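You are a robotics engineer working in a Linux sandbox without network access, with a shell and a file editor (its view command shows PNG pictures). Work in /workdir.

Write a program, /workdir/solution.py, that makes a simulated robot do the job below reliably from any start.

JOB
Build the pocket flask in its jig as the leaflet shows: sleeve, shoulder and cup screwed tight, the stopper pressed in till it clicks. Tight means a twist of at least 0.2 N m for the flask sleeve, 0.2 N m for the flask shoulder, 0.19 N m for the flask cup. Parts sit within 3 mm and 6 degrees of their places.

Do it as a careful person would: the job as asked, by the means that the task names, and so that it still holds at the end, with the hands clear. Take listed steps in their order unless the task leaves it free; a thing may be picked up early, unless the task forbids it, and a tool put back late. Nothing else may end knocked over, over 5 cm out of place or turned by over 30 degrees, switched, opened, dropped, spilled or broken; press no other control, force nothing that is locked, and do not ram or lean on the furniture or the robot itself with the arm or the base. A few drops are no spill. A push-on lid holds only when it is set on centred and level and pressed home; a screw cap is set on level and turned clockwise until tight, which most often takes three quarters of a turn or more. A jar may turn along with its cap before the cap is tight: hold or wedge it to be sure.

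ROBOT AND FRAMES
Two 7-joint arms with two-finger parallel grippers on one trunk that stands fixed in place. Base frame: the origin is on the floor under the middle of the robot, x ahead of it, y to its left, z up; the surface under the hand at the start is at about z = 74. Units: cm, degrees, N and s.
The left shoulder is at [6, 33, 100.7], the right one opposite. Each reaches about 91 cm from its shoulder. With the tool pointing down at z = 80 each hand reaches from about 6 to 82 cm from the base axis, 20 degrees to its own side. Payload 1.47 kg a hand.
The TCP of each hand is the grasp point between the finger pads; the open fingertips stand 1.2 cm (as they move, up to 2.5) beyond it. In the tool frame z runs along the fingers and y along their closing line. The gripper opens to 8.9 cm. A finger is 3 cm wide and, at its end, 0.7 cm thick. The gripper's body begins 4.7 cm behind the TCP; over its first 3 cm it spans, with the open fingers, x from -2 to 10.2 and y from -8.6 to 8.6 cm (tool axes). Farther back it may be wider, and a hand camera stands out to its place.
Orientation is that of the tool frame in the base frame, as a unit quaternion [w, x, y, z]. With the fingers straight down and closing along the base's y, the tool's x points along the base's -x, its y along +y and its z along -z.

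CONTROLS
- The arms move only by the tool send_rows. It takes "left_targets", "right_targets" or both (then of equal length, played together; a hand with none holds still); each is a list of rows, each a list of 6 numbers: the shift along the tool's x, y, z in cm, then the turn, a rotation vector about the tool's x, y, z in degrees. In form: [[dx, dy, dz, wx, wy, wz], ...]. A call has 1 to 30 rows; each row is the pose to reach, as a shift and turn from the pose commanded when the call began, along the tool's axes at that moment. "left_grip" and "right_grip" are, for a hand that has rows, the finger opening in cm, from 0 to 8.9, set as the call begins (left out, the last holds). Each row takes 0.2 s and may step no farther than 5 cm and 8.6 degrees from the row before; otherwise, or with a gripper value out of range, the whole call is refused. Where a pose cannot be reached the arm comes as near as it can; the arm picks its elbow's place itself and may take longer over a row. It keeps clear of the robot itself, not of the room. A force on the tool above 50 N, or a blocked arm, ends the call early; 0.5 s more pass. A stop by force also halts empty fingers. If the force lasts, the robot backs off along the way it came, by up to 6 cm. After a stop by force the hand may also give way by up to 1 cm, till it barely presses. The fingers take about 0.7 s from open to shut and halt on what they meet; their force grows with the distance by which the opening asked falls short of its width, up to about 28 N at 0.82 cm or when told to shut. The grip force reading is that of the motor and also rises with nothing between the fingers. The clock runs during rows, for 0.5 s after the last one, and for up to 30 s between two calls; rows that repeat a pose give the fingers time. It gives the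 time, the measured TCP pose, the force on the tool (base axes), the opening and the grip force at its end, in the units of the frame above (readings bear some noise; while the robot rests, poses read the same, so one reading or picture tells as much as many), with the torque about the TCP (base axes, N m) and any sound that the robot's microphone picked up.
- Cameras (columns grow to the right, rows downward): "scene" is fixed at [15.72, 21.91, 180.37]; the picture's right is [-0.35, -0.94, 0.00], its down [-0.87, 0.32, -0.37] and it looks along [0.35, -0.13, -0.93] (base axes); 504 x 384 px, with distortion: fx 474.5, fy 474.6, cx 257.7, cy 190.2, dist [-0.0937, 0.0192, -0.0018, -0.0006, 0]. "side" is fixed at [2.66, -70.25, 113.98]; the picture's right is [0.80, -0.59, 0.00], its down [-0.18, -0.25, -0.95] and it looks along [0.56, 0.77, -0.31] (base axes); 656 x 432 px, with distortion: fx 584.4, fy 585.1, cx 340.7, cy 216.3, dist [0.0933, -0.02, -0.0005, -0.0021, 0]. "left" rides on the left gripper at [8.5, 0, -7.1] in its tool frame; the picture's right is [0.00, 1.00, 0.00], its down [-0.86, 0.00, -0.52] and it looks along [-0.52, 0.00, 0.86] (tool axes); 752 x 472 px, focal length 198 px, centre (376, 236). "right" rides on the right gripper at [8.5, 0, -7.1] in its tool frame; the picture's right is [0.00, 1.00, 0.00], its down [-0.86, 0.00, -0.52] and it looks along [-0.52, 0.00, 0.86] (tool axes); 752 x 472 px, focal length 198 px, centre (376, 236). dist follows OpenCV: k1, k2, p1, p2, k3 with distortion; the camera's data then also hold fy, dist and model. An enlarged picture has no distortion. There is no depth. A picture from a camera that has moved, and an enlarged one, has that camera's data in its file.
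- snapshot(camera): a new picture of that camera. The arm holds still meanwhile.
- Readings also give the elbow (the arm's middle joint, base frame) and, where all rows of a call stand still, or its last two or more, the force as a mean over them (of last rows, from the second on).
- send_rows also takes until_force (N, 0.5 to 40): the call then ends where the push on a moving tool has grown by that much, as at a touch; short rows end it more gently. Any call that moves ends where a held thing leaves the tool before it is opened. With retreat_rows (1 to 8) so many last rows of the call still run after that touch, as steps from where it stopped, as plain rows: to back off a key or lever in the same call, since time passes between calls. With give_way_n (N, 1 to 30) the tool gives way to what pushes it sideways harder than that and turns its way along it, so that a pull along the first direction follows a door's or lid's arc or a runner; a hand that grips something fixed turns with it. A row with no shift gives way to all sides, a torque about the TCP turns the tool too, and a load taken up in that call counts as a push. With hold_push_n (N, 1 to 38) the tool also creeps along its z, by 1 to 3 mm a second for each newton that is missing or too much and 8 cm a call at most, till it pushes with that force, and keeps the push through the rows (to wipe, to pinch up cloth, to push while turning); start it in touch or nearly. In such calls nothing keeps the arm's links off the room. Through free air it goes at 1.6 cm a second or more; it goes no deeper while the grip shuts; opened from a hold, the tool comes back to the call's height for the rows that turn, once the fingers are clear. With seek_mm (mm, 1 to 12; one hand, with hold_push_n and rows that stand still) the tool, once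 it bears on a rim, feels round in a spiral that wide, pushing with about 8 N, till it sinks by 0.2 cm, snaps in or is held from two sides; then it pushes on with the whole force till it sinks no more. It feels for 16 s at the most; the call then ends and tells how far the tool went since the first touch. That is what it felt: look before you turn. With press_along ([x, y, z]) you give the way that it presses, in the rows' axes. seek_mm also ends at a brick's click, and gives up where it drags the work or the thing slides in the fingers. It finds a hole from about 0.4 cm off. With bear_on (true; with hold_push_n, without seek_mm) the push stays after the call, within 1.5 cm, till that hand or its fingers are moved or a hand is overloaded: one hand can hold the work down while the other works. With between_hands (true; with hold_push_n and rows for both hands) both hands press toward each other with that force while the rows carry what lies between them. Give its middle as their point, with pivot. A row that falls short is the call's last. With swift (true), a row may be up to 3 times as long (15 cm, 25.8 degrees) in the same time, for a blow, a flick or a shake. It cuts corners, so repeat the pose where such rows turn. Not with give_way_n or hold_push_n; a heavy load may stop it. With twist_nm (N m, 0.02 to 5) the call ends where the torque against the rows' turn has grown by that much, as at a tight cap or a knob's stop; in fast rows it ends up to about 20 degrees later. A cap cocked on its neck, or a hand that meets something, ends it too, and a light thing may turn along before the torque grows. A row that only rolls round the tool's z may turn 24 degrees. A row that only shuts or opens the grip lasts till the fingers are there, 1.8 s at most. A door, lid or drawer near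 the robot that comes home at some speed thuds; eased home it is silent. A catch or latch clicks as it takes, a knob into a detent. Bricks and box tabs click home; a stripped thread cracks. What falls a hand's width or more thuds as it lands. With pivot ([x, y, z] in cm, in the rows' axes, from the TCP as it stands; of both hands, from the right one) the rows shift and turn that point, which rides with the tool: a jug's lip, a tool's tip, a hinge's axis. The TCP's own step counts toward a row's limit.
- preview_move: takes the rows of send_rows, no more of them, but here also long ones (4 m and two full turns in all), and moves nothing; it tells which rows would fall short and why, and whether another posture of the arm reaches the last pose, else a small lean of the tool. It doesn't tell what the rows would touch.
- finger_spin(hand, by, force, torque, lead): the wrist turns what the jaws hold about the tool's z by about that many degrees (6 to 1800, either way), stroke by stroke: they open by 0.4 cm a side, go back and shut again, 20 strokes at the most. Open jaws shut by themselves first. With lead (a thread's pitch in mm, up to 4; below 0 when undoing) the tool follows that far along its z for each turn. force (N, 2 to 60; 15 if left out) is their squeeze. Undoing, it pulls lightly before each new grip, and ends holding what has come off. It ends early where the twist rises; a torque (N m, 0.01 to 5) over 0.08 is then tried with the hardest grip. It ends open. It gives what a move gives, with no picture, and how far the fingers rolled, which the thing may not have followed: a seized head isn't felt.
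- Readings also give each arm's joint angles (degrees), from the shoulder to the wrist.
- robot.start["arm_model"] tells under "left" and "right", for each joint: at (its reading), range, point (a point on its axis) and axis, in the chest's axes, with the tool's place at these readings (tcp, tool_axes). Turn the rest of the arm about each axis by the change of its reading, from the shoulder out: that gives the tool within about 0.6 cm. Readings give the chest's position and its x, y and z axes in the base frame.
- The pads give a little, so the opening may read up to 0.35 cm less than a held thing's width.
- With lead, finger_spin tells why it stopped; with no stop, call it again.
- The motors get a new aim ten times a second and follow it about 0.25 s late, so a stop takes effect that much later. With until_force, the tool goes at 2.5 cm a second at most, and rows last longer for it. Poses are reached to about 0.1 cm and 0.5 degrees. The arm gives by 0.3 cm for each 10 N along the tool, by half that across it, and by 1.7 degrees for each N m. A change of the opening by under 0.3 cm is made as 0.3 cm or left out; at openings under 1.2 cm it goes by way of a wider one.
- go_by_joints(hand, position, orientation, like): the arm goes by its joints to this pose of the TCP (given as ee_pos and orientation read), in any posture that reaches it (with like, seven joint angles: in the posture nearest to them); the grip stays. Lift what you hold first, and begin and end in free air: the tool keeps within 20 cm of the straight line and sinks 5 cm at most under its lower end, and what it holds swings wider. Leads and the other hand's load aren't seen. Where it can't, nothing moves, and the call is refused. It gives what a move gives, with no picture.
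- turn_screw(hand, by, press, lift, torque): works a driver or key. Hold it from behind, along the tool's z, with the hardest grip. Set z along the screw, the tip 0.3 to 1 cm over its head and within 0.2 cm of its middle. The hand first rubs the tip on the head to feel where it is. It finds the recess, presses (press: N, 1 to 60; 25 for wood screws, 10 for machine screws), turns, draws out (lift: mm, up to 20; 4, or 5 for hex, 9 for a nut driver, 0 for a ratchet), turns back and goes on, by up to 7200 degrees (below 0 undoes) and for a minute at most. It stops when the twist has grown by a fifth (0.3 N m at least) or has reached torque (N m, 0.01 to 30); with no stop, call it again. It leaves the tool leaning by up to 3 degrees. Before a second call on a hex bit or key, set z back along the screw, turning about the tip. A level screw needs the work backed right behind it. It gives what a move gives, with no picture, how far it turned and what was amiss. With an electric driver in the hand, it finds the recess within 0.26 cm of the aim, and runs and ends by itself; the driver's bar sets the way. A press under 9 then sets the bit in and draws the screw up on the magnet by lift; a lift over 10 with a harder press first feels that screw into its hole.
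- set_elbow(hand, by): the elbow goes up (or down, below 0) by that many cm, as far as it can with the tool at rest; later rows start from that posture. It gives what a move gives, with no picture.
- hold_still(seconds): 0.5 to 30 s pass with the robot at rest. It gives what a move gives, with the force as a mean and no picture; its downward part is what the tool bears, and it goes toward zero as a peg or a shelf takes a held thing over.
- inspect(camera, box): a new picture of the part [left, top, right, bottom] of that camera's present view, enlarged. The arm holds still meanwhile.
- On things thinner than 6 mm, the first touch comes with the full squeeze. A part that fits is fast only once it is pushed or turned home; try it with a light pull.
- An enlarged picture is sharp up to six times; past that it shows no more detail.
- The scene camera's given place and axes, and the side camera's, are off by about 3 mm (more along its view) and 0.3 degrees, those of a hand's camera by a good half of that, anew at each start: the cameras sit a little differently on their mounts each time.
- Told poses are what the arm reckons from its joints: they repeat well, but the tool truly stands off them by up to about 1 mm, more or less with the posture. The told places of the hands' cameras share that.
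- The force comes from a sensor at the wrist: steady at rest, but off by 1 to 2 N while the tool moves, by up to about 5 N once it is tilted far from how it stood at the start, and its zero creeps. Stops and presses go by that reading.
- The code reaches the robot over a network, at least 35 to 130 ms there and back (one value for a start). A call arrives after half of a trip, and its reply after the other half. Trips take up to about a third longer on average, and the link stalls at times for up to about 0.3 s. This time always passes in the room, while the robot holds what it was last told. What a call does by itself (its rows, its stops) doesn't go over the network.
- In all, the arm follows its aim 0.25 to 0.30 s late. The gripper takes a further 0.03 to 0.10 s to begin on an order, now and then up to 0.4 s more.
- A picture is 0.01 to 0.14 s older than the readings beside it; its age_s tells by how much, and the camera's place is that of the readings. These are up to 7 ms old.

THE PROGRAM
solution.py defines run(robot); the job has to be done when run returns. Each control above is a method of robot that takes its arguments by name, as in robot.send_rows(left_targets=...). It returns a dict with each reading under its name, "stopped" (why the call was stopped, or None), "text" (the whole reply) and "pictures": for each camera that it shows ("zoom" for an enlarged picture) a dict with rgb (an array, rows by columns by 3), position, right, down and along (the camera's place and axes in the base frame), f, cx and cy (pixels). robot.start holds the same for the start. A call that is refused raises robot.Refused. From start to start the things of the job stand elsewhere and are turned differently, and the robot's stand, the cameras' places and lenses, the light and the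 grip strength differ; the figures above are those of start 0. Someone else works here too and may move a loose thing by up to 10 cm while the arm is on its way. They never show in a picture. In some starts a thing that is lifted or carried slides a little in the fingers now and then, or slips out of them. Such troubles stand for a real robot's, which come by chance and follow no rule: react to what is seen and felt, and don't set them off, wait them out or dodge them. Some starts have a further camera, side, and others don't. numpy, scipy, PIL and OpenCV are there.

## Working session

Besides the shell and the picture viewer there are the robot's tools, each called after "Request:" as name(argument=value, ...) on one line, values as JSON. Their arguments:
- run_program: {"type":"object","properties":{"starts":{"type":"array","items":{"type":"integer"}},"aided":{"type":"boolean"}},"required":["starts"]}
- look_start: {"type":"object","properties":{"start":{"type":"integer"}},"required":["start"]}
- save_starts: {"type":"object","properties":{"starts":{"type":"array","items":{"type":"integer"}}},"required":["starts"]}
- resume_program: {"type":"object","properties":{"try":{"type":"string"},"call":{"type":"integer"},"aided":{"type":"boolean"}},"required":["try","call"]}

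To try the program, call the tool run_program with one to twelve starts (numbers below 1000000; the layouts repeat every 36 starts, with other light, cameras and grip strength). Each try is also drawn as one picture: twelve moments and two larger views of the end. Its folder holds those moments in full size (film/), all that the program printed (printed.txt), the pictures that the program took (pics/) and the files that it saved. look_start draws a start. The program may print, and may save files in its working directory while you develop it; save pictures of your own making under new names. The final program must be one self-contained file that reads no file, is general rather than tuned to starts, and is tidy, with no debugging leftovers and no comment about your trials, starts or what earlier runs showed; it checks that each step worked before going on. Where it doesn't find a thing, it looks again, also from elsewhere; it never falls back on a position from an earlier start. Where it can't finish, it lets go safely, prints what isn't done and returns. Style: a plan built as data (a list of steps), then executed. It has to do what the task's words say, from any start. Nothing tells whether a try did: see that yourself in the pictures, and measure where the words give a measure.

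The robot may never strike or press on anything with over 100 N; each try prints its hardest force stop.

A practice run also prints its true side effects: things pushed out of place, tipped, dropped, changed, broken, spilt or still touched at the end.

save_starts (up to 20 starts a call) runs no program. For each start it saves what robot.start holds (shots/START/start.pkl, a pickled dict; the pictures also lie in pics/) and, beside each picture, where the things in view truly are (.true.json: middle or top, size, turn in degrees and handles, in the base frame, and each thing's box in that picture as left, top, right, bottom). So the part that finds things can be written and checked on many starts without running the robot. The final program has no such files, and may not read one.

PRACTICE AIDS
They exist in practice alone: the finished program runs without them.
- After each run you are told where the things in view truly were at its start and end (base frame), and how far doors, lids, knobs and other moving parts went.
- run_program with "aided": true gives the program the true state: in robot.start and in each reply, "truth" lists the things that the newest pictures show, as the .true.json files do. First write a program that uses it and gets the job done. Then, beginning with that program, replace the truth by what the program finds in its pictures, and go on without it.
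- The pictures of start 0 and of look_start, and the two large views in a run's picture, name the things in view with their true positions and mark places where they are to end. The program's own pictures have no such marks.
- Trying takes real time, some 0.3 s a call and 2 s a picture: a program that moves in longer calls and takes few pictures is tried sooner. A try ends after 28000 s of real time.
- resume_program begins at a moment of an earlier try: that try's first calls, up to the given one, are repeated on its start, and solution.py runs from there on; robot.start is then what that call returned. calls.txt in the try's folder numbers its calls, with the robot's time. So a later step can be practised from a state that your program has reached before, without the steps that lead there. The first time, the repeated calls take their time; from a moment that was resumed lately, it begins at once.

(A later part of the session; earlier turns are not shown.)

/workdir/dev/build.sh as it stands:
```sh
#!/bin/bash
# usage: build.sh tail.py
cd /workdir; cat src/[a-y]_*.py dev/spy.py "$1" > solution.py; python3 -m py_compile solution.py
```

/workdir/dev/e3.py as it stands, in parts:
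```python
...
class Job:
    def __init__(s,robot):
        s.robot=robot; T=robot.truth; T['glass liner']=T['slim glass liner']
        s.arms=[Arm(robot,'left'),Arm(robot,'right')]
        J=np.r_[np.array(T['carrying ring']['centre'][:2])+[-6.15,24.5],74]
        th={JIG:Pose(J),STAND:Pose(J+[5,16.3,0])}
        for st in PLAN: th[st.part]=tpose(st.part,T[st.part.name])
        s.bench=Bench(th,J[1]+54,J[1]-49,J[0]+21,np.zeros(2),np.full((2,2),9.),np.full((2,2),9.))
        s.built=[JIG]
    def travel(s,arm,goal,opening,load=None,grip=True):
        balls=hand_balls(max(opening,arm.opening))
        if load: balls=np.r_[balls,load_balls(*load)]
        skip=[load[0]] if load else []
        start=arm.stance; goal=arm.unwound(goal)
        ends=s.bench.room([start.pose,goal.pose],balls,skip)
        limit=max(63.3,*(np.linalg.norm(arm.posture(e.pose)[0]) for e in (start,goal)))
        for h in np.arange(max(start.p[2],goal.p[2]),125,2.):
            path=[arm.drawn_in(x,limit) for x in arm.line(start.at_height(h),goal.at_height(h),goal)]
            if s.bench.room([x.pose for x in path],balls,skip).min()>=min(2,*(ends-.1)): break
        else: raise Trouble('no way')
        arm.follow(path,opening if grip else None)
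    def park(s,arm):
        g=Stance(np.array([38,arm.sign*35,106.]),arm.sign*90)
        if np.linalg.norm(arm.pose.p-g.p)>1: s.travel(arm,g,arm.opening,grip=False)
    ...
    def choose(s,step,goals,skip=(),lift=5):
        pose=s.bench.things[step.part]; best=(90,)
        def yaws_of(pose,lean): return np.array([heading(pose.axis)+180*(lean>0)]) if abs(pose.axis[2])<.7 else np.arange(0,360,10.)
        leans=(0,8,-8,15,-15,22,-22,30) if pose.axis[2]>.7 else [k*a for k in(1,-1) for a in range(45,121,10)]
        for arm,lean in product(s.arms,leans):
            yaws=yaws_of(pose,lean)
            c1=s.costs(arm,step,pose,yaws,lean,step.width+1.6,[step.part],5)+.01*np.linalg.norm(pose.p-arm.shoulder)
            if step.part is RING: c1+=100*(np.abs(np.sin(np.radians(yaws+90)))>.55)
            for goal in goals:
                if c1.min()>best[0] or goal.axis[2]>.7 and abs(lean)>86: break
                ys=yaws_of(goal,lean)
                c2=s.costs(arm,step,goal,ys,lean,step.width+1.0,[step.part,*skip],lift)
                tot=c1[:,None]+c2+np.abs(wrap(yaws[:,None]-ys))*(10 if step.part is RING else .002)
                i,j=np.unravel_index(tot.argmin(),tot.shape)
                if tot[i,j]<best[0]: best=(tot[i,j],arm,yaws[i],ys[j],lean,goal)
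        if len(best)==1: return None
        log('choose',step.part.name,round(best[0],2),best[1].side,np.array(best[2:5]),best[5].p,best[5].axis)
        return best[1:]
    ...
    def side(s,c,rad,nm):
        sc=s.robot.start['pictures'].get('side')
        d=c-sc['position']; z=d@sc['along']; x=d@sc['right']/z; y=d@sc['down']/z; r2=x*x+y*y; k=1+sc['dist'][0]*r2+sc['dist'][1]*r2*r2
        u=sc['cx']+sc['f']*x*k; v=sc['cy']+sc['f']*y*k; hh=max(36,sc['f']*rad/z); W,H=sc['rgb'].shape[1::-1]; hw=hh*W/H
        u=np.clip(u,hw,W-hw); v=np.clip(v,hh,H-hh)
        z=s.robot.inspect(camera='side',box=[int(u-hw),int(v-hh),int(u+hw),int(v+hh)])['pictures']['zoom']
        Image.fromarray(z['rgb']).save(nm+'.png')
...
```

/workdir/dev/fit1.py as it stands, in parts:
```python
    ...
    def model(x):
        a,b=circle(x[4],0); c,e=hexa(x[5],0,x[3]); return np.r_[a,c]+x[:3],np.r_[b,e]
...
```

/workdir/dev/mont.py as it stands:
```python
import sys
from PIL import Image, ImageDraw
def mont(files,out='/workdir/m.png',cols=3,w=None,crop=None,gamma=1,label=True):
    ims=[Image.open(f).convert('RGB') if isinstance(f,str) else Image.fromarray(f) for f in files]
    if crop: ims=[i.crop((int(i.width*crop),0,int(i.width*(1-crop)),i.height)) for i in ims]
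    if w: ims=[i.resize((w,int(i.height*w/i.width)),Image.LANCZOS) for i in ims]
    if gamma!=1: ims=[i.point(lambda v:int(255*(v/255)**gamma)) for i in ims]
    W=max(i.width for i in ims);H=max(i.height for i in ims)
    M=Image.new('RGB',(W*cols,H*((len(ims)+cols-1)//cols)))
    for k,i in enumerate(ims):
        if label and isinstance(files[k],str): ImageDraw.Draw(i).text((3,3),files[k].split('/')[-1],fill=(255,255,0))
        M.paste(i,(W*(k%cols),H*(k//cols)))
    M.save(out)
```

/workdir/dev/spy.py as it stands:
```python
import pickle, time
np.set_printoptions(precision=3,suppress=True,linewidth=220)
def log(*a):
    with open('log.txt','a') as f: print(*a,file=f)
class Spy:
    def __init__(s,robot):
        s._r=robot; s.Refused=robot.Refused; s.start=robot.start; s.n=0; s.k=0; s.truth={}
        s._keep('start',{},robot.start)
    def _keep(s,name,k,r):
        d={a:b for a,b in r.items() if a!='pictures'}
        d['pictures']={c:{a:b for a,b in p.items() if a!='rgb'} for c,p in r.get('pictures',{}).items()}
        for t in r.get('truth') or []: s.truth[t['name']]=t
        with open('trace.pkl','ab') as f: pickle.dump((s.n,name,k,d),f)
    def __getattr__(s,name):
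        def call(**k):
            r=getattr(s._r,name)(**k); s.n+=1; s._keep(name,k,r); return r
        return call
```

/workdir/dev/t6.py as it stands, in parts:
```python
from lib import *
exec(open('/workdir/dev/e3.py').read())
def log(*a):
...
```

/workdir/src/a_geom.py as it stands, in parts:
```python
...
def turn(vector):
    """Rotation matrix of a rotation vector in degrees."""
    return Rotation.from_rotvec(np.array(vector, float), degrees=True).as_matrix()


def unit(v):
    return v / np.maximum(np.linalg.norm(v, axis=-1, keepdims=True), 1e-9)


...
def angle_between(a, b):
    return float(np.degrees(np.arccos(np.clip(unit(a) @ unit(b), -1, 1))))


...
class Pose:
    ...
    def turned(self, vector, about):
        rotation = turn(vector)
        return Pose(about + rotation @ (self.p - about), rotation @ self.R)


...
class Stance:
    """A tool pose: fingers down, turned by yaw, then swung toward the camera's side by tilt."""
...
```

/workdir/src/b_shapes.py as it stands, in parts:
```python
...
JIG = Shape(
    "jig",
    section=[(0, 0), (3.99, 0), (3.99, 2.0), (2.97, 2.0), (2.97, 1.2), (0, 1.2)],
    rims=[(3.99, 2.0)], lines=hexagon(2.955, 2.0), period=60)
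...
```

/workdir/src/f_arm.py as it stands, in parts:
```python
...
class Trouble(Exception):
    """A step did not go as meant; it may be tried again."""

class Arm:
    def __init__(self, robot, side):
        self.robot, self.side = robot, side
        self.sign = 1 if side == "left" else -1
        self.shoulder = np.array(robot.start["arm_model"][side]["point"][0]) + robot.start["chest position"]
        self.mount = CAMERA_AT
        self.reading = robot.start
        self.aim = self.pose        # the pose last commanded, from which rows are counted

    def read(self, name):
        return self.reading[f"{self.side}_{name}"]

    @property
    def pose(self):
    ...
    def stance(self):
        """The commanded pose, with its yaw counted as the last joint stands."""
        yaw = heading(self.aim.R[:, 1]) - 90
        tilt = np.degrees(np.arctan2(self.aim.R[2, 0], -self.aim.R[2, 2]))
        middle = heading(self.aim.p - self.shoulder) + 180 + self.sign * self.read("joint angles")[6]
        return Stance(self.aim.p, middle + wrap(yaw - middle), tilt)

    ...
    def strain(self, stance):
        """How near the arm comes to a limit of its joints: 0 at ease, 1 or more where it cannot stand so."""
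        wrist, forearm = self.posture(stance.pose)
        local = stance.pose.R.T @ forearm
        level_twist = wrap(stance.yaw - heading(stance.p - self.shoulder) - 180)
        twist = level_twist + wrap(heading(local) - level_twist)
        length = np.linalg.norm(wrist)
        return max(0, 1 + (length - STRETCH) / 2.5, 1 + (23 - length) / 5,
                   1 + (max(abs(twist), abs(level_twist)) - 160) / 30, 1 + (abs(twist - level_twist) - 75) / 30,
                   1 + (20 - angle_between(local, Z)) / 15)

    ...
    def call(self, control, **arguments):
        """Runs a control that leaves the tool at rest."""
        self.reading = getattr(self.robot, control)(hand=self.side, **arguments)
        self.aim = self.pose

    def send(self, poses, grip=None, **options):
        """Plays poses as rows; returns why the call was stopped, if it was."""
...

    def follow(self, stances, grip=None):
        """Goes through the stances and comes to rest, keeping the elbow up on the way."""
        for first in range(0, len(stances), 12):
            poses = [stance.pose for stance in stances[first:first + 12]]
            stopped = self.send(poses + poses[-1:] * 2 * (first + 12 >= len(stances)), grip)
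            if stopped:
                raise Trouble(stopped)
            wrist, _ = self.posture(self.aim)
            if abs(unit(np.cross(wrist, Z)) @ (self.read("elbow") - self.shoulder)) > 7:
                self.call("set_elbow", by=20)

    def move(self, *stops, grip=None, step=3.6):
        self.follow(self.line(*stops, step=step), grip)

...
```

```bash
cd /workdir; python3 - <<'E'
s=open('src/f_arm.py').read()
s=s.replace('''class Arm:
    def __init__(self, robot, side):
        self.robot, self.side = robot, side
        self.sign = 1 if side == "left" else -1
        self.shoulder = np.array(robot.start["arm_model"][side]["point"][0]) + robot.start["chest position"]
''','''class Chain:
    """An arm's joints, to foresee where its elbow goes."""

    def __init__(self, model, chest):
        self.at, self.range = np.array(model["at"]), np.array(model["range"])
        self.points, self.axes = np.array(model["point"]) + chest, unit(np.array(model["axis"]))
        self.tool = Pose(np.array(model["tcp"]) + chest, Rotation.from_matrix(np.transpose(model["tool_axes"])).as_matrix())

    def forward(self, joints):
        """The tool's pose, the joints' places and the Jacobian, in which a radian counts as 20 cm."""
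        link, points, axes = Pose(np.zeros(3)), [], []
        for point, axis, angle in zip(self.points, self.axes, joints - self.at):
            points.append(link(point))
            axes.append(link.R @ axis)
            link = link @ Pose(np.zeros(3)).turned(axis * angle, point)
        tool, points, axes = link @ self.tool, np.array(points), np.array(axes)
        return tool, points, np.c_[np.cross(axes, tool.p - points), 20 * axes].T

    def track(self, joints, pose):
        """The joints after they have followed the tool to a pose nearby with the least motion."""
        for _ in range(20):
            tool, _, jacobian = self.forward(joints)
            miss = np.r_[pose.p - tool.p, 20 * cv2.Rodrigues(pose.R @ tool.R.T)[0].ravel()]
            if np.linalg.norm(miss) < 0.02:
                break
            step = np.degrees(jacobian.T @ np.linalg.solve(jacobian @ jacobian.T + np.eye(6), miss))
            joints = joints + step / max(1, np.abs(step).max() / 6)
        return joints

    def swings(self, joints):
        """Other postures for the same tool pose, with the elbow swung to either side."""
        tool, _, jacobian = self.forward(joints)
        for sign in (1, -1):
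            swung, way = joints, sign * np.linalg.svd(jacobian)[2][-1]
            for _ in range(7):
                swung = self.track(swung + 14 * way, tool)
                free = np.linalg.svd(self.forward(swung)[2])[2][-1]
                way = free * np.sign(free @ way)
                yield swung


class Arm:
    def __init__(self, robot, side):
        self.robot, self.side = robot, side
        self.sign = 1 if side == "left" else -1
        self.chain = Chain(robot.start["arm_model"][side], robot.start["chest position"])
        self.shoulder = self.chain.points[0]
        self.outermost = abs(self.shoulder[1]) + 2 if side == "left" else np.inf    # for elbow and wrist
''')
a=s.index('    def follow(self'); b=s.index('    def move(self')
s=s[:a]+'''    def unease(self, joints, poses):
        """The worst of a way from this posture: 1 or more with the elbow far out or a joint near its stop."""
        worst = []
        for pose in poses:
            joints = self.chain.track(joints, pose)
            elbow, wrist = self.chain.forward(joints)[1][3:5] - self.shoulder
            aside = abs(unit(np.cross(wrist, Z)) @ elbow)
            margin = np.minimum(joints - self.chain.range[:, 0], self.chain.range[:, 1] - joints).min()
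            outward = self.sign * (elbow + self.shoulder)[1] - self.outermost
            worst.append(max(aside / 12, 1 + outward / 3, 1 + (8 - margin) / 30))
        return np.array(worst)

    def ease_elbow(self, poses):
        """Swings the elbow if the way ahead calls for it; tells how many of the poses are then safe to play."""
        joints = np.array(self.read("joint angles"))
        unease = self.unease(joints, poses)
        if unease.max() > 1:
            ways = [(self.unease(swung, [self.aim] + poses), swung) for swung in self.chain.swings(joints)]
            eased, swung = min(ways, key=lambda way: np.maximum(way[0], 0.7).mean() + 3 * max(way[0][:6].max(), 1))
            if np.maximum(eased, 1).mean() < np.maximum(unease, 1).mean() - 0.002 or eased.max() < 1:
                x, y, z, w = Rotation.from_matrix(self.aim.R).as_quat().tolist()
                self.call("go_by_joints", position=self.aim.p.tolist(), orientation=[w, x, y, z], like=swung.tolist())
                unease = self.unease(np.array(self.read("joint angles")), poses)
        return max(3, int(np.argmax(np.r_[unease > max(1, unease[0]), True])))

    def follow(self, stances, grip=None, ease=False):
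        """Goes through the stances and comes to rest."""
        poses = [stance.pose for stance in stances]
        while poses:
            count = self.ease_elbow(poses[:28]) if ease else 28
            now, poses = poses[:count], poses[count:]
            stopped = self.send(now + now[-1:] * 2, grip)
            if stopped:
                raise Trouble(stopped)

'''+s[b:]
s=s.replace('''                   1 + (20 - angle_between(local, Z)) / 15)''','''                   1 + (20 - angle_between(local, Z)) / 15,
                   1 + (self.sign * (wrist + self.shoulder)[1] - self.outermost - 1.5) / 4)''')
open('src/f_arm.py','w').write(s)
s=open('src/a_geom.py').read()
s=s.replace("return Rotation.from_rotvec(np.array(vector, float), degrees=True).as_matrix()","return cv2.Rodrigues(np.radians(np.array(vector, float)))[0]")
open('src/a_geom.py','w').write(s)
s=open('dev/e3.py').read()
s=s.replace("        s.built=[JIG]\n","""        s.built=[JIG]; s.arms[0].outermost=s.bench.wall-13.5
        s.parks={a:Stance(np.array([46,a.sign*max(a.sign*J[1]+33,27),103.]),180-a.sign*90) for a in s.arms}
""")
s=s.replace("arm.follow(path,opening if grip else None)","n=s.robot.n; arm.follow(path,opening if grip else None,True); log('   travel',arm.side,len(path),'rows',s.robot.n-n,'calls h',round(h),arm.read('joint angles'),arm.read('elbow'))")
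s=s.replace("g=Stance(np.array([38,arm.sign*35,106.]),arm.sign*90)","g=s.parks[arm]")
s=s.replace("            yaws=yaws_of(pose,lean)\n","            yaws=yaws_of(pose,lean)\n            if arm.sign*(pose([0,0,step.low])[1]-s.bench.things[JIG].p[1])<-8: continue\n")
s=s.replace("goal.axis[2]>.7 and abs(lean)>86: break","goal.axis[2]>.7 and not -70<lean<86: break\n                if arm.sign*(goal([0,0,step.low])[1]-s.bench.things[JIG].p[1])<-8: continue")
open('dev/e3.py','w').write(s)
E
dev/build.sh dev/e3.py
```

```text
(no output)
```

Request:
run_program(starts=[3,13], aided=true)

```text
start 3: the program ran to its end; ended at 496 s after 236 calls; force stops 0; side effects: flask beaker on the floor; picture: runs/012_start3/film.png
truly, at the start (base frame, cm): flask foot middle [40.0, 16.2, 75.6], turned 71.0 degrees; foot spring middle [45.6, -36.6, 74.8], turned 47.0 degrees; liner cushion middle [38.1, 37.3, 75.1], turned 91.0 degrees; slim glass liner middle [59.2, 26.4, 80.2], turned -76.0 degrees; spacer ring middle [64.3, 9.0, 74.6], turned -17.0 degrees; neck seal middle [36.8, -18.3, 74.4], turned -48.0 degrees; carrying ring middle [57.5, -25.6, 76.3], turned -90.0 degrees; inner beaker middle [39.4, -10.4, 75.3], turned 53.0 degrees; flask sleeve middle [44.1, 28.5, 76.9], turned -7.0 degrees; flask shoulder middle [34.7, -27.7, 76.0], turned -88.0 degrees; flask stopper middle [46.5, -25.5, 75.3], turned -134.0 degrees; flask cup middle [48.8, -14.8, 76.0], turned 105.0 degrees; test flask middle [59.5, -55.0, 83.9], turned -90.0 degrees; temperature probe middle [48.7, -51.4, 74.7], turned 0.0 degrees; leaflet middle [82.1, 8.3, 87.3], turned -92.0 degrees; temperature probe middle [40.7, -51.4, 74.7], turned 0.0 degrees
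truly, at the end (base frame, cm): flask foot middle [51.5, -1.0, 76.8], turned 90.0 degrees; foot spring middle [51.5, -1.1, 77.6], turned 51.0 degrees; liner cushion middle [53.8, 1.0, 80.7], turned 119.0 degrees; slim glass liner middle [62.6, 7.1, 77.6], turned -50.0 degrees; spacer ring middle [68.5, 10.0, 74.6], turned -112.0 degrees; neck seal middle [36.6, -18.6, 74.4], turned -50.0 degrees; carrying ring middle [50.6, -7.4, 75.4], turned -59.0 degrees; inner beaker middle [40.5, -28.2, 1.3], turned -158.0 degrees; flask sleeve middle [59.5, 4.8, 78.8], turned -34.0 degrees; flask shoulder middle [38.4, -14.5, 76.0], turned 8.0 degrees; flask stopper middle [49.9, -0.3, 79.5], turned -135.0 degrees; flask cup middle [42.3, -21.6, 76.8], turned 43.0 degrees; leaflet middle [82.1, 8.3, 87.3], turned -92.0 degrees

start 13: the program ran to its end; ended at 510 s after 220 calls; force stops 0; side effects: none; picture: runs/012_start13/film.png
truly, at the start (base frame, cm): flask foot middle [34.5, 23.9, 75.6], turned 100.0 degrees; foot spring middle [47.5, -18.7, 74.8], turned 83.0 degrees; liner cushion middle [59.6, 13.2, 75.1], turned 78.0 degrees; slim glass liner middle [64.8, -7.4, 80.2], turned -37.0 degrees; spacer ring middle [36.7, 13.5, 74.6], turned 67.0 degrees; neck seal middle [33.9, -11.9, 74.4], turned -166.0 degrees; carrying ring middle [57.5, -20.6, 76.3], turned -90.0 degrees; inner beaker middle [41.8, -32.8, 75.3], turned -107.0 degrees; flask sleeve middle [50.7, 30.4, 76.9], turned 19.0 degrees; flask shoulder middle [51.4, -5.9, 76.0], turned -54.0 degrees; flask stopper middle [41.3, -6.8, 75.3], turned 94.0 degrees; flask cup middle [64.2, 2.3, 76.0], turned 134.0 degrees; test flask middle [59.5, -50.0, 83.9], turned -90.0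 degrees; leaflet middle [81.8, 1.9, 87.3], turned -95.0 degrees; temperature probe middle [40.7, -46.4, 74.7], turned 0.0 degrees
truly, at the end (base frame, cm): flask foot middle [51.5, 4.0, 76.8], turned 90.0 degrees; foot spring middle [51.5, 4.0, 77.6], turned -7.0 degrees; liner cushion middle [51.4, 4.1, 79.1], turned -19.0 degrees; slim glass liner middle [51.4, 4.2, 85.1], turned -146.0 degrees; spacer ring middle [51.5, 4.0, 89.5], turned -21.0 degrees; neck seal middle [51.5, 4.5, 91.5], turned 55.0 degrees; carrying ring middle [51.5, 2.9, 92.6], turned -90.0 degrees; inner beaker middle [51.5, 4.0, 95.2], turned -112.0 degrees; flask sleeve middle [51.5, 4.0, 84.1], turned 79.0 degrees; flask shoulder middle [51.5, 4.0, 92.5], turned 158.0 degrees; flask stopper middle [51.5, 4.0, 94.7], turned 91.0 degrees; flask cup middle [51.5, 4.0, 95.4], turned 123.0 degrees; test flask middle [59.5, -50.0, 83.9], turned -90.0 degrees; temperature probe middle [48.7, -46.4, 74.7], turned 0.0 degrees; temperature probe middle [40.7, -46.4, 74.7], turned 0.0 degrees; temperature probe middle [44.7, -47.6, 74.7], turned 0.0 degrees
```

```bash
cd /workdir; grep -v travel runs/012_start13/log.txt | sed 's/np.float64//g' | cut -c1-420
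```

```text
cal right [51.492  4.184 73.905] 0.99644128113879 -0.15862360130438138
cal right [51.512  3.773 73.883] 0.9750889679715302 -0.2286148110849562
mount [51.502  3.978  0.166  0.122 -0.106]
cal left [51.512  4.042 73.933] 1.0 0.10517111274752124
cal left [51.488  4.08  73.932] 0.9466192170818505 0.07821610426841355
mount [51.5    4.061 -0.009  0.02  -0.067]
choose flask foot 1.93 left [160. 160.  -8.] [51.5    4.061 75.2  ] [0. 0. 1.]
foot seen [0.098 0.01  0.032] 0.7876288659793814 3.1472900645306368
 down False [ 0.016  0.014 -0.005] [-0.01 -0.02  0.34]
 grip 5.76 27.6 [0.06 0.06 0.48]
 held [ 0.056 -0.032 -0.008] 0.5079726651480638 free [-0.147 -0.053  0.097] 0.5388127853881278 axis [ 1.328  0.645 -0.169] yaw 124.51694523317069
 base [ 0.002 -0.003  0.   ] 0.847953216374269 free [ 0.027 -0.015  0.058] 0.8888888888888888
 put True underside [ 0.039 -0.058  2.143] force [-0.1  0.   0.7] [0.04, -0.01, -0.01] None stopped in row 4 (left hand): the force on the tool changed by as much as was asked; the commanded pose now lies on the row's line, as far along as the tool got
 released [-0.08 -0.02  0.37]
 after [-0.002 -0.074  1.215] 0.7846790890269151 truth {'name': 'flask foot', 'centre': [51.5, 4.0, 76.8], 'size': [5.8, 5.8, 3.2], 'yaw': 90.0, 'tilt': 0, 'foot_top_z': [75.2, 78.4]} call 26 t 57.3
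choose foot spring 0.67 right [130. 130.   0.] [51.5    4.061 76.9  ] [0. 0. 1.]
spring seen [ 0.042 -0.042  0.08 ] 0.7027027027027027 0.0
 down False [-0.032 -0.048  0.   ] [-0.27  0.16 -0.05]
 grip 2.04 23.9 [-0.31  0.05  0.42]
 held [0.029 0.098 0.   ] 0.6185567010309279 free [ 0.025  0.111 -0.01 ] 0.6808510638297872 axis [ 0.856 -1.735  0.03 ] yaw 83.0
 base [-0.047 -0.09   1.215] 0.3677581863979849 free [ 0.023 -0.155  1.151] 0.5833333333333334
 put False underside [ 0.016 -0.149  3.52 ] force [-0.15  0.39 -0.08] [-0.04, -0.01, 0.0] None None
 released [-0.13  0.3   0.13]
 after [ 0.074 -0.279  3.042] 0.8108108108108109 truth {'name': 'foot spring', 'centre': [51.4, 3.9, 77.6], 'size': [2.1, 2.0, 1.6], 'yaw': 87.0, 'tilt': 0, 'foot_top_z': [76.8, 78.4]} call 42 t 86.1
choose liner cushion 0.63 left [80. 80.  0.] [51.5    4.061 78.5  ] [0. 0. 1.]
cushion seen [-0.04   0.047 -0.111] 0.9498207885304659 0.0
 down False [-0.01   0.033 -0.025] [ 0.12 -0.17  0.21]
 grip 4.52 5.3 [0.41 0.   1.83]
 held [ 0.05  -0.249  0.   ] 0.4308510638297872 free [-0.031 -0.294  0.063] 0.4972972972972973 axis [0.579 1.624 0.026] yaw 78.0
 base [-0.025 -0.063  1.215] 0.6273764258555133 free [-0.022 -0.056  1.192] 0.6398467432950191
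 put True underside [ 0.007 -0.077  4.409] force [-0.2  0.   0.6] [0.0, -0.01, -0.01] None stopped in row 6 (left hand): the force on the tool changed by as much as was asked; the commanded pose now lies on the row's line, as far along as the tool got
 released [0.   0.02 0.3 ]
 after [-0.126  0.126  3.891] 0.5089605734767025 truth {'name': 'liner cushion', 'centre': [51.3, 4.0, 79.3], 'size': [5.2, 5.2, 2.2], 'yaw': 77.0, 'tilt': 9, 'foot_top_z': [77.8, 80.8]} call 58 t 114.5
choose glass liner 0.69 right [90. 90.  0.] [51.5    4.061 79.   ] [0. 0. 1.]
liner seen [ 0.017 -0.03  -0.135] 0.648876404494382 0.0
 down False [ 0.013 -0.02   0.031] [ 0.16  0.47 -0.17]
 grip 4.52 27.4 [-0.27  0.33  0.88]
 held [-0.078 -0.027 -0.   ] 0.4334470989761092 free [ 0.038 -0.022  0.008] 0.5796610169491525 axis [-0.954 -0.032  0.011] yaw -36.83737525927591
 base [-0.191 -0.074  3.891] 0.3105263157894737 free [-0.279  0.142  3.365] 0.32335329341317365
 put True underside [-0.085 -0.037  4.746] force [0.3 0.3 0.1] [-0.04, 0.0, -0.01] None stopped in row 12 (right hand): the force on the tool changed by as much as was asked; the commanded pose now lies on the row's line, as far along as the tool got
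 released [ 0.2   0.33 -0.24]
 after [-0.087 -0.135  4.753] 0.6431095406360424 truth {'name': 'slim glass liner', 'centre': [51.4, 3.9, 85.1], 'size': [4.6, 4.6, 12.5], 'yaw': -37.0, 'tilt': 0, 'foot_top_z': [78.9, 91.4]} call 75 t 148.7
choose spacer ring 1.47 left [130. 130.   0.] [51.5    4.061 88.9  ] [0. 0. 1.]
ring seen [-0.033  0.129 -0.097] 0.7482758620689656 0.0
 down False [0.053 0.031 0.011] [-0.02  0.06  0.31]
 grip 5.2 24.8 [-0.07  0.13  0.41]
 held [ 0.025 -0.069 -0.   ] 0.7126865671641791 free [ 0.116 -0.069 -0.085] 0.7388059701492538 axis [-0.864 -0.014  0.007] yaw 67.0
 base [-0.109 -0.062  4.753] 0.6893203883495146 free [-0.129 -0.041  4.542] 0.719626168224299
 put True underside [-0.114 -0.087 14.614] force [0.1 0.5 0.8] [-0.03, 0.0, 0.01] None stopped in row 19 (left hand): the force on the tool changed by as much as was asked; the commanded pose now lies on the row's line, as far along as the tool got
 released [0.02 0.16 0.41]
 after [-0.066 -0.14  14.768] 0.6628787878787878 truth {'name': 'spacer ring', 'centre': [51.4, 3.9, 89.3], 'size': [5.2, 5.2, 1.2], 'yaw': 67.0, 'tilt': 0, 'foot_top_z': [88.7, 89.9]} call 91 t 180.7
choose flask sleeve 2.44 left [199. 260.  55.] [59.5   30.061 74.   ] [0. 0. 1.]
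sleeve seen [ 0.048  0.123 -0.054] 0.6351931330472103 -0.4242956607335877
 down False [-0.058  0.029 -0.043] [-0.02  0.55  0.94]
 grip 5.92 25.4 [-0.04  0.58  1.06]
 relay True [ 0.105 -0.014  0.119] [-1.5  0.1  1.3] [55.0, 36.3, -37.7, 106.3, -37.4, 62.1, 124.3] [20.52, 17.89, 121.89]
choose flask sleeve 0.6 left [50. 50.  0.] [51.5    4.061 77.4  ] [0. 0. 1.]
sleeve seen [ 0.097 -0.053 -0.153] 0.728051391862955 0.0
 down False [ 0.024 -0.048  0.019] [0.13 0.14 0.26]
 grip 5.88 24.2 [ 0.19 -0.02  0.67]
 held [-0.058 -0.073 -0.   ] 0.6035634743875279 free [ 0.024 -0.089  0.003] 0.640625 axis [-0.707  0.129  0.003] yaw -0.3594356755097703
 base [-0.172 -0.155 14.768] 0.31125827814569534 free [-0.197 -0.181 14.917] 0.3443708609271523
 put True underside [-0.184 -0.07   5.928] force [ 0.3 -0.2 -0.2] [0.0, -0.02, 0.0] None stopped in row 14 (left hand): the force on the tool changed by as much as was asked; the commanded pose now lies on the row's line, as far along as the tool got
 released [ 0.13 -0.02  0.17]
 spin dz -0.37999999999999545 dt 47.89999999999998 the twist at the wrist rose to the torque asked for 7.28 104.54235572889894 | : [4.2, -37.12, 130.1]
chest position: [-0.0, -0.0, 100.7]
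chest axes: [[1.0, 0.0, 0.0], [0.0, 1.0, 0.0], [0.0, 0.0, 1.0]]
fingers rolled: 526.0
strokes: 5
stopped: the twist at the wrist rose to the torque asked for ['stopped', 'text', 'time_s', 'chest position', 'chest axes', 'fingers rolled', 'strokes', 'truth', 'pictures']
 after [ 0.034 -0.004  4.997] 0.4119170984455959 truth {'name': 'flask sleeve', 'centre': [51.5, 4.0, 84.1], 'size': [5.9, 5.9, 13.4], 'yaw': 81.0, 'tilt': 0, 'foot_top_z': [77.4, 90.8]} call 123 t 294.3
choose neck seal 1.52 right [130. 130.   0.] [51.5    4.061 90.9  ] [0. 0. 1.]
seal seen [ 0.102 -0.082  0.077] 0.9555555555555556 0.0
 down False [ 0.058 -0.038 -0.014] [0.61 0.39 0.07]
 grip 2.81 1.1 [-0.02  0.11  3.79]
 held [ 0.232 -0.248 -0.   ] 0.4166666666666667 free [-0.225 -0.265  0.433] 0.496551724137931 axis [3.36  3.029 0.208] yaw -166.00047851416565
 base [ 0.08  -0.102  4.753] 0.3790322580645161 free [ 0.287 -0.353  5.124] 0.528
 put True underside [ 0.298 -0.361 17.597] force [0.3 0.4 0.5] [-0.07, 0.05, 0.0] None stopped in row 12 (right hand): the force on the tool changed by as much as was asked; the commanded pose now lies on the row's line, as far along as the tool got
 released [0.3  0.51 0.07]
 after [ 0.143 -0.632 17.607] 0.47029702970297027 truth {'name': 'neck seal', 'centre': [51.3, 3.8, 91.5], 'size': [3.7, 3.7, 0.9], 'yaw': -163.0, 'tilt': 16, 'foot_top_z': [90.4, 92.6]} call 139 t 324.8
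choose flask shoulder 0.59 right [130. 130.   0.] [51.5    4.061 90.1  ] [0. 0. 1.]
shoulder seen [ 0.058 -0.086 -0.028] 0.8046594982078853 0.0
 down False [ 0.002 -0.074  0.034] [ 0.36  0.64 -0.03]
 grip 5.8 23.3 [0.25 0.61 0.04]
 held [0.01 0.05 0.  ] 0.7038539553752535 free [-0.046  0.046  0.03 ] 0.7267206477732794 axis [0.232 0.012 0.   ] yaw -54.0
 base [ 0.089 -0.133  5.548] 0.3806646525679758 free [ 0.09  -0.133  5.25 ] 0.3776435045317221
 put True underside [ 0.063 -0.152 16.612] force [-0.1  0.3  0.3] [-0.13, 0.09, -0.01] None stopped in row 16 (right hand): the force on the tool changed by as much as was asked; the commanded pose now lies on the row's line, as far along as the tool got
 released [ 0.21  0.6  -0.11]
 spin dz -0.06999999999999318 dt 24.600000000000023 the twist at the wrist rose to the torque asked for 7.21 224.048982342548 | : [21.59, -25.61, 125.01]
chest position: [-0.0, -0.0, 100.7]
chest axes: [[1.0, 0.0, 0.0], [0.0, 1.0, 0.0], [0.0, 0.0, 1.0]]
fingers rolled: 116.0
strokes: 3
stopped: the twist at the wrist rose to the torque asked for ['stopped', 'text', 'time_s', 'chest position', 'chest axes', 'fingers rolled', 'strokes', 'truth', 'pictures']
 after [ 0.07  -0.074 16.479] 0.8390151515151515 truth {'name': 'flask shoulder', 'centre': [51.5, 4.0, 92.5], 'size': [5.8, 5.8, 4.0], 'yaw': 160.0, 'tilt': 0, 'foot_top_z': [90.5, 94.5]} call 155 t 374.2
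choose carrying ring 0.59 right [90. 90.  0.] [51.5    4.061 91.9  ] [0. 0. 1.]
ring seen [ 0.004 -0.078  0.007] 0.9563492063492064 0.7244985954943388
 down False [0.056 0.008 0.022] [ 0.42  0.32 -0.09]
 grip 5.8 22.4 [ 0.25  0.36 -0.13]
 held [-0.1   -0.042 -0.   ] 0.6842105263157895 free [ 0.014 -0.055 -0.098] 0.7206477732793523 axis [-0.187 -0.386  0.003] yaw -89.26275619768687
 base [ 0.03  -0.18  16.479] 0.5769230769230769 free [ 0.03  -0.171 16.464] 0.5841836734693877
 put True underside [ 0.06  -0.166 18.238] force [0.2 0.6 0.6] [-0.07, 0.06, 0.0] None stopped in row 17 (right hand): the force on the tool changed by as much as was asked; the commanded pose now lies on the row's line, as far along as the tool got
 released [ 0.39  0.41 -0.02]
 after [ 0.073 -0.201 18.306] 0.8383233532934131 truth {'name': 'carrying ring', 'centre': [51.6, 2.9, 92.6], 'size': [7.9, 5.8, 0.6], 'yaw': -89.0, 'tilt': 0, 'foot_top_z': [92.3, 92.9]} call 170 t 402.0
choose flask stopper 0.63 right [130. 130.   0.] [51.5    4.061 93.   ] [0. 0. 1.]
stopper seen [ 0.037 -0.011 -0.03 ] 0.8044692737430168 0.0
 down False [0.003 0.011 0.006] [ 0.52  0.43 -0.23]
 grip 3.16 27.8 [ 0.52  0.4  -0.16]
 held [0.02  0.002 0.   ] 0.6119402985074627 free [-0.249 -0.002  0.222] 0.7703703703703704 axis [ 0.363 -0.626  0.005] yaw 93.38349034243677
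 base [ 0.068 -0.165 16.479] 0.5454545454545454 free [ 0.052 -0.151 16.434] 0.5587467362924282
 put True underside [ 0.085 -0.146 19.38 ] force [0.8 0.4 0.3] [-0.06, 0.14, 0.0] None stopped in row 11 (right hand): the force on the tool changed by as much as was asked; the commanded pose now lies on the row's line, as far along as the tool got
 press [ 0.2   -0.037 19.34 ] [-0.56 -0.52 10.88] : [20.01, -24.59, 125.61]
right joints allow a turn about the tool's z of: [90.0, -290.0]
chest position: [-0.02, -0.01, 100.7]
chest axes: [[1.0, 0.0, 0.0003], [0.0, 1.0, 0.0001], [-0.0003, -0.0001, 1.0]]
 released [0.47 0.6  0.08]
 after [ 0.002 -0.017 19.281] 0.8212290502793296 truth {'name': 'flask stopper', 'centre': [51.5, 4.0, 94.7], 'size': [3.2, 3.2, 2.6], 'yaw': 94.0, 'tilt': 0, 'foot_top_z': [93.4, 96.0]} call 186 t 429.4
choose inner beaker 1.22 right [130. 130.   0.] [51.5    4.061 93.5  ] [0. 0. 1.]
beaker seen [-0.014  0.017 -0.137] 0.6846846846846847 0.0
 down False [ 0.004 -0.027  0.047] [ 0.53  0.52 -0.11]
 grip 4.52 22.8 [0.55 0.52 0.15]
 held [0.02  0.003 0.   ] 0.6333333333333333 free [-0.017  0.005  0.019] 0.7403314917127072 axis [ 0.791 -0.06   0.004] yaw -107.0000633959576
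 base [ 0.317 -0.399 16.479] 0.3233695652173913 free [ 0.281 -0.357 16.683] 0.3785310734463277
 put True underside [ 0.309 -0.368 20.363] force [0.4 0.4 0.4] [-0.08, 0.1, 0.0] None stopped in row 13 (right hand): the force on the tool changed by as much as was asked; the commanded pose now lies on the row's line, as far along as the tool got
 released [ 0.46  0.4  -0.12]
 after [ 0.44  -0.529 20.208] 0.4424778761061947 truth {'name': 'inner beaker', 'centre': [51.8, 3.7, 95.5], 'size': [4.5, 4.5, 2.6], 'yaw': -107.0, 'tilt': 8, 'foot_top_z': [93.7, 97.2]} call 201 t 456.8
choose flask cup 0.71 left [30. 30.  0.] [51.5    4.061 92.5  ] [0. 0. 1.]
cup seen [ 0.033  0.057 -0.199] 0.7545126353790613 0.0
 down False [-0.013  0.013 -0.028] [-0.15 -0.09  0.65]
 grip 5.48 26.9 [-0.22 -0.07  0.72]
 held [-0.04   0.014 -0.   ] 0.5770750988142292 free [-0.066  0.019  0.011] 0.6377952755905512 axis [ 1.004 -0.216  0.012] yaw 134.0
 base [-0.287 -0.167 16.479] 0.36 free [-0.241 -0.154 16.296] 0.3717277486910995
 put True underside [-0.197 -0.188 22.062] force [0.2 0.1 1.3] [0.03, -0.03, 0.01] None stopped in row 9 (left hand): the force on the tool changed by as much as was asked; the commanded pose now lies on the row's line, as far along as the tool got
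 released [-0.11 -0.07  0.74]
 spin dz 0.6600000000000108 dt 2.8999999999999773 the grip shut on nothing 0.0 30.1288640280965 | : [3.91, -32.89, 130.39]
chest position: [-0.0, -0.0, 100.7]
chest axes: [[1.0, 0.0, 0.0], [0.0, 1.0, 0.0], [0.0, 0.0, 1.0]]
fingers rolled: 0.0
strokes: 0
stopped: the grip shut on nothing ['stopped', 'text', 'time_s', 'chest position', 'chest axes', 'fingers rolled', 'strokes', 'truth', 'pictures']
 spin dz -0.27000000000001023 dt 16.5 the grip shut on nothing 0.0 170.12987091184465 | : [3.91, -32.89, 130.39]
chest position: [-0.0, -0.0, 100.7]
chest axes: [[1.0, 0.0, 0.0], [0.0, 1.0, 0.0], [0.0, 0.0, 1.0]]
fingers rolled: 40.0
strokes: 1
stopped: the grip shut on nothing ['stopped', 'text', 'time_s', 'chest position', 'chest axes', 'fingers rolled', 'strokes', 'truth', 'pictures']
 spin dz 0.0 dt 2.2000000000000455 the jaws are shut, and hold nothing 0.0 170.12987091184465 | : [3.91, -32.89, 130.39]
chest position: [-0.0, -0.0, 100.7]
chest axes: [[1.0, 0.0, 0.0], [0.0, 1.0, 0.0], [0.0, 0.0, 1.0]]
fingers rolled: 0.0
strokes: 0
stopped: the jaws are shut, and hold nothing ['stopped', 'text', 'time_s', 'chest position', 'chest axes', 'fingers rolled', 'strokes', 'truth', 'pictures']
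 after [-0.489  0.018 21.793] 0.20600858369098712 truth {'name': 'flask cup', 'centre': [51.5, 4.0, 95.4], 'size': [5.6, 5.6, 4.0], 'yaw': 123.0, 'tilt': 0, 'foot_top_z': [93.4, 97.4]} call 220 t 509.4
```

View /workdir/runs/012_start13/film.png

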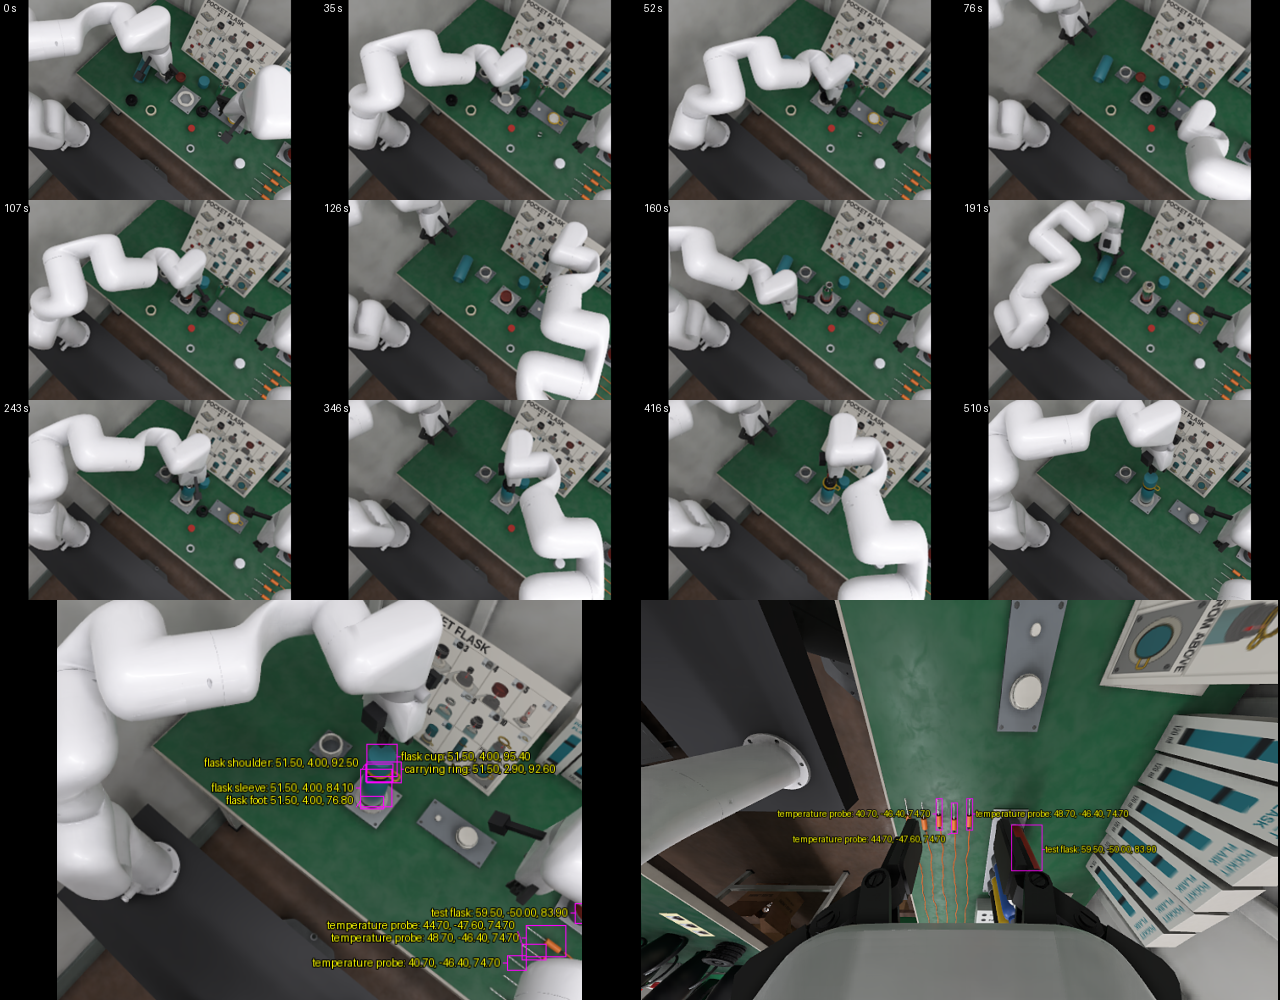

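```bash
cd /workdir/runs/012_start13; ls | tr '\n' ' '; cd /workdir/dev; python3 - <<'E'
from mont import mont
d='/workdir/runs/012_start13/'
mont([d+n+'.png' for n in 'foot_1 foot_2 foot_3 spring_1 spring_2 spring_4 cushion_1 cushion_2 cushion_4 liner_1 liner_2 liner_3'.split()],cols=3,w=600)
E
```

```text
beaker_0_188.pkl beaker_0_188.png beaker_1.pkl beaker_1.png beaker_2.png beaker_3.pkl beaker_3.png beaker_4.png calls.txt cup_0_204.pkl cup_0_204.png cup_1.pkl cup_1.png cup_2.png cup_3.pkl cup_3.png cup_4.png cushion_0_45.pkl cushion_0_45.png cushion_1.pkl cushion_1.png cushion_2.png cushion_3.pkl cushion_3.png cushion_4.png film film.png foot_0_13.pkl foot_0_13.png foot_1.pkl foot_1.png foot_2.png foot_3.pkl foot_3.png foot_4.png liner_0_62.pkl liner_0_62.png liner_1.pkl liner_1.png liner_2.png liner_3.pkl liner_3.png liner_4.png log.txt pics printed.txt relay100.pkl relay100.png ring_0_157.pkl ring_0_157.png ring_0_78.pkl ring_0_78.png ring_1.pkl ring_1.png ring_2.png ring_3.pkl ring_3.png ring_4.png seal_0_126.pkl seal_0_126.png seal_1.pkl seal_1.png seal_2.png seal_3.pkl seal_3.png seal_4.png shoulder_0_141.pkl shoulder_0_141.png shoulder_1.pkl shoulder_1.png shoulder_2.png shoulder_3.pkl shoulder_3.png shoulder_4.png sleeve_0_107.pkl sleeve_0_107.png sleeve_0_93.pkl sleeve_0_93.png sleeve_1.pkl sleeve_1.png sleeve_2.png sleeve_3.pkl sleeve_3.png sleeve_4.png solution.py spring_0_29.pkl spring_0_29.png spring_1.pkl spring_1.png spring_2.png spring_3.pkl spring_3.png spring_4.png stopper_0_172.pkl stopper_0_172.png stopper_1.pkl stopper_1.png stopper_2.png stopper_3.pkl stopper_3.png stopper_4.png trace.pkl 
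```

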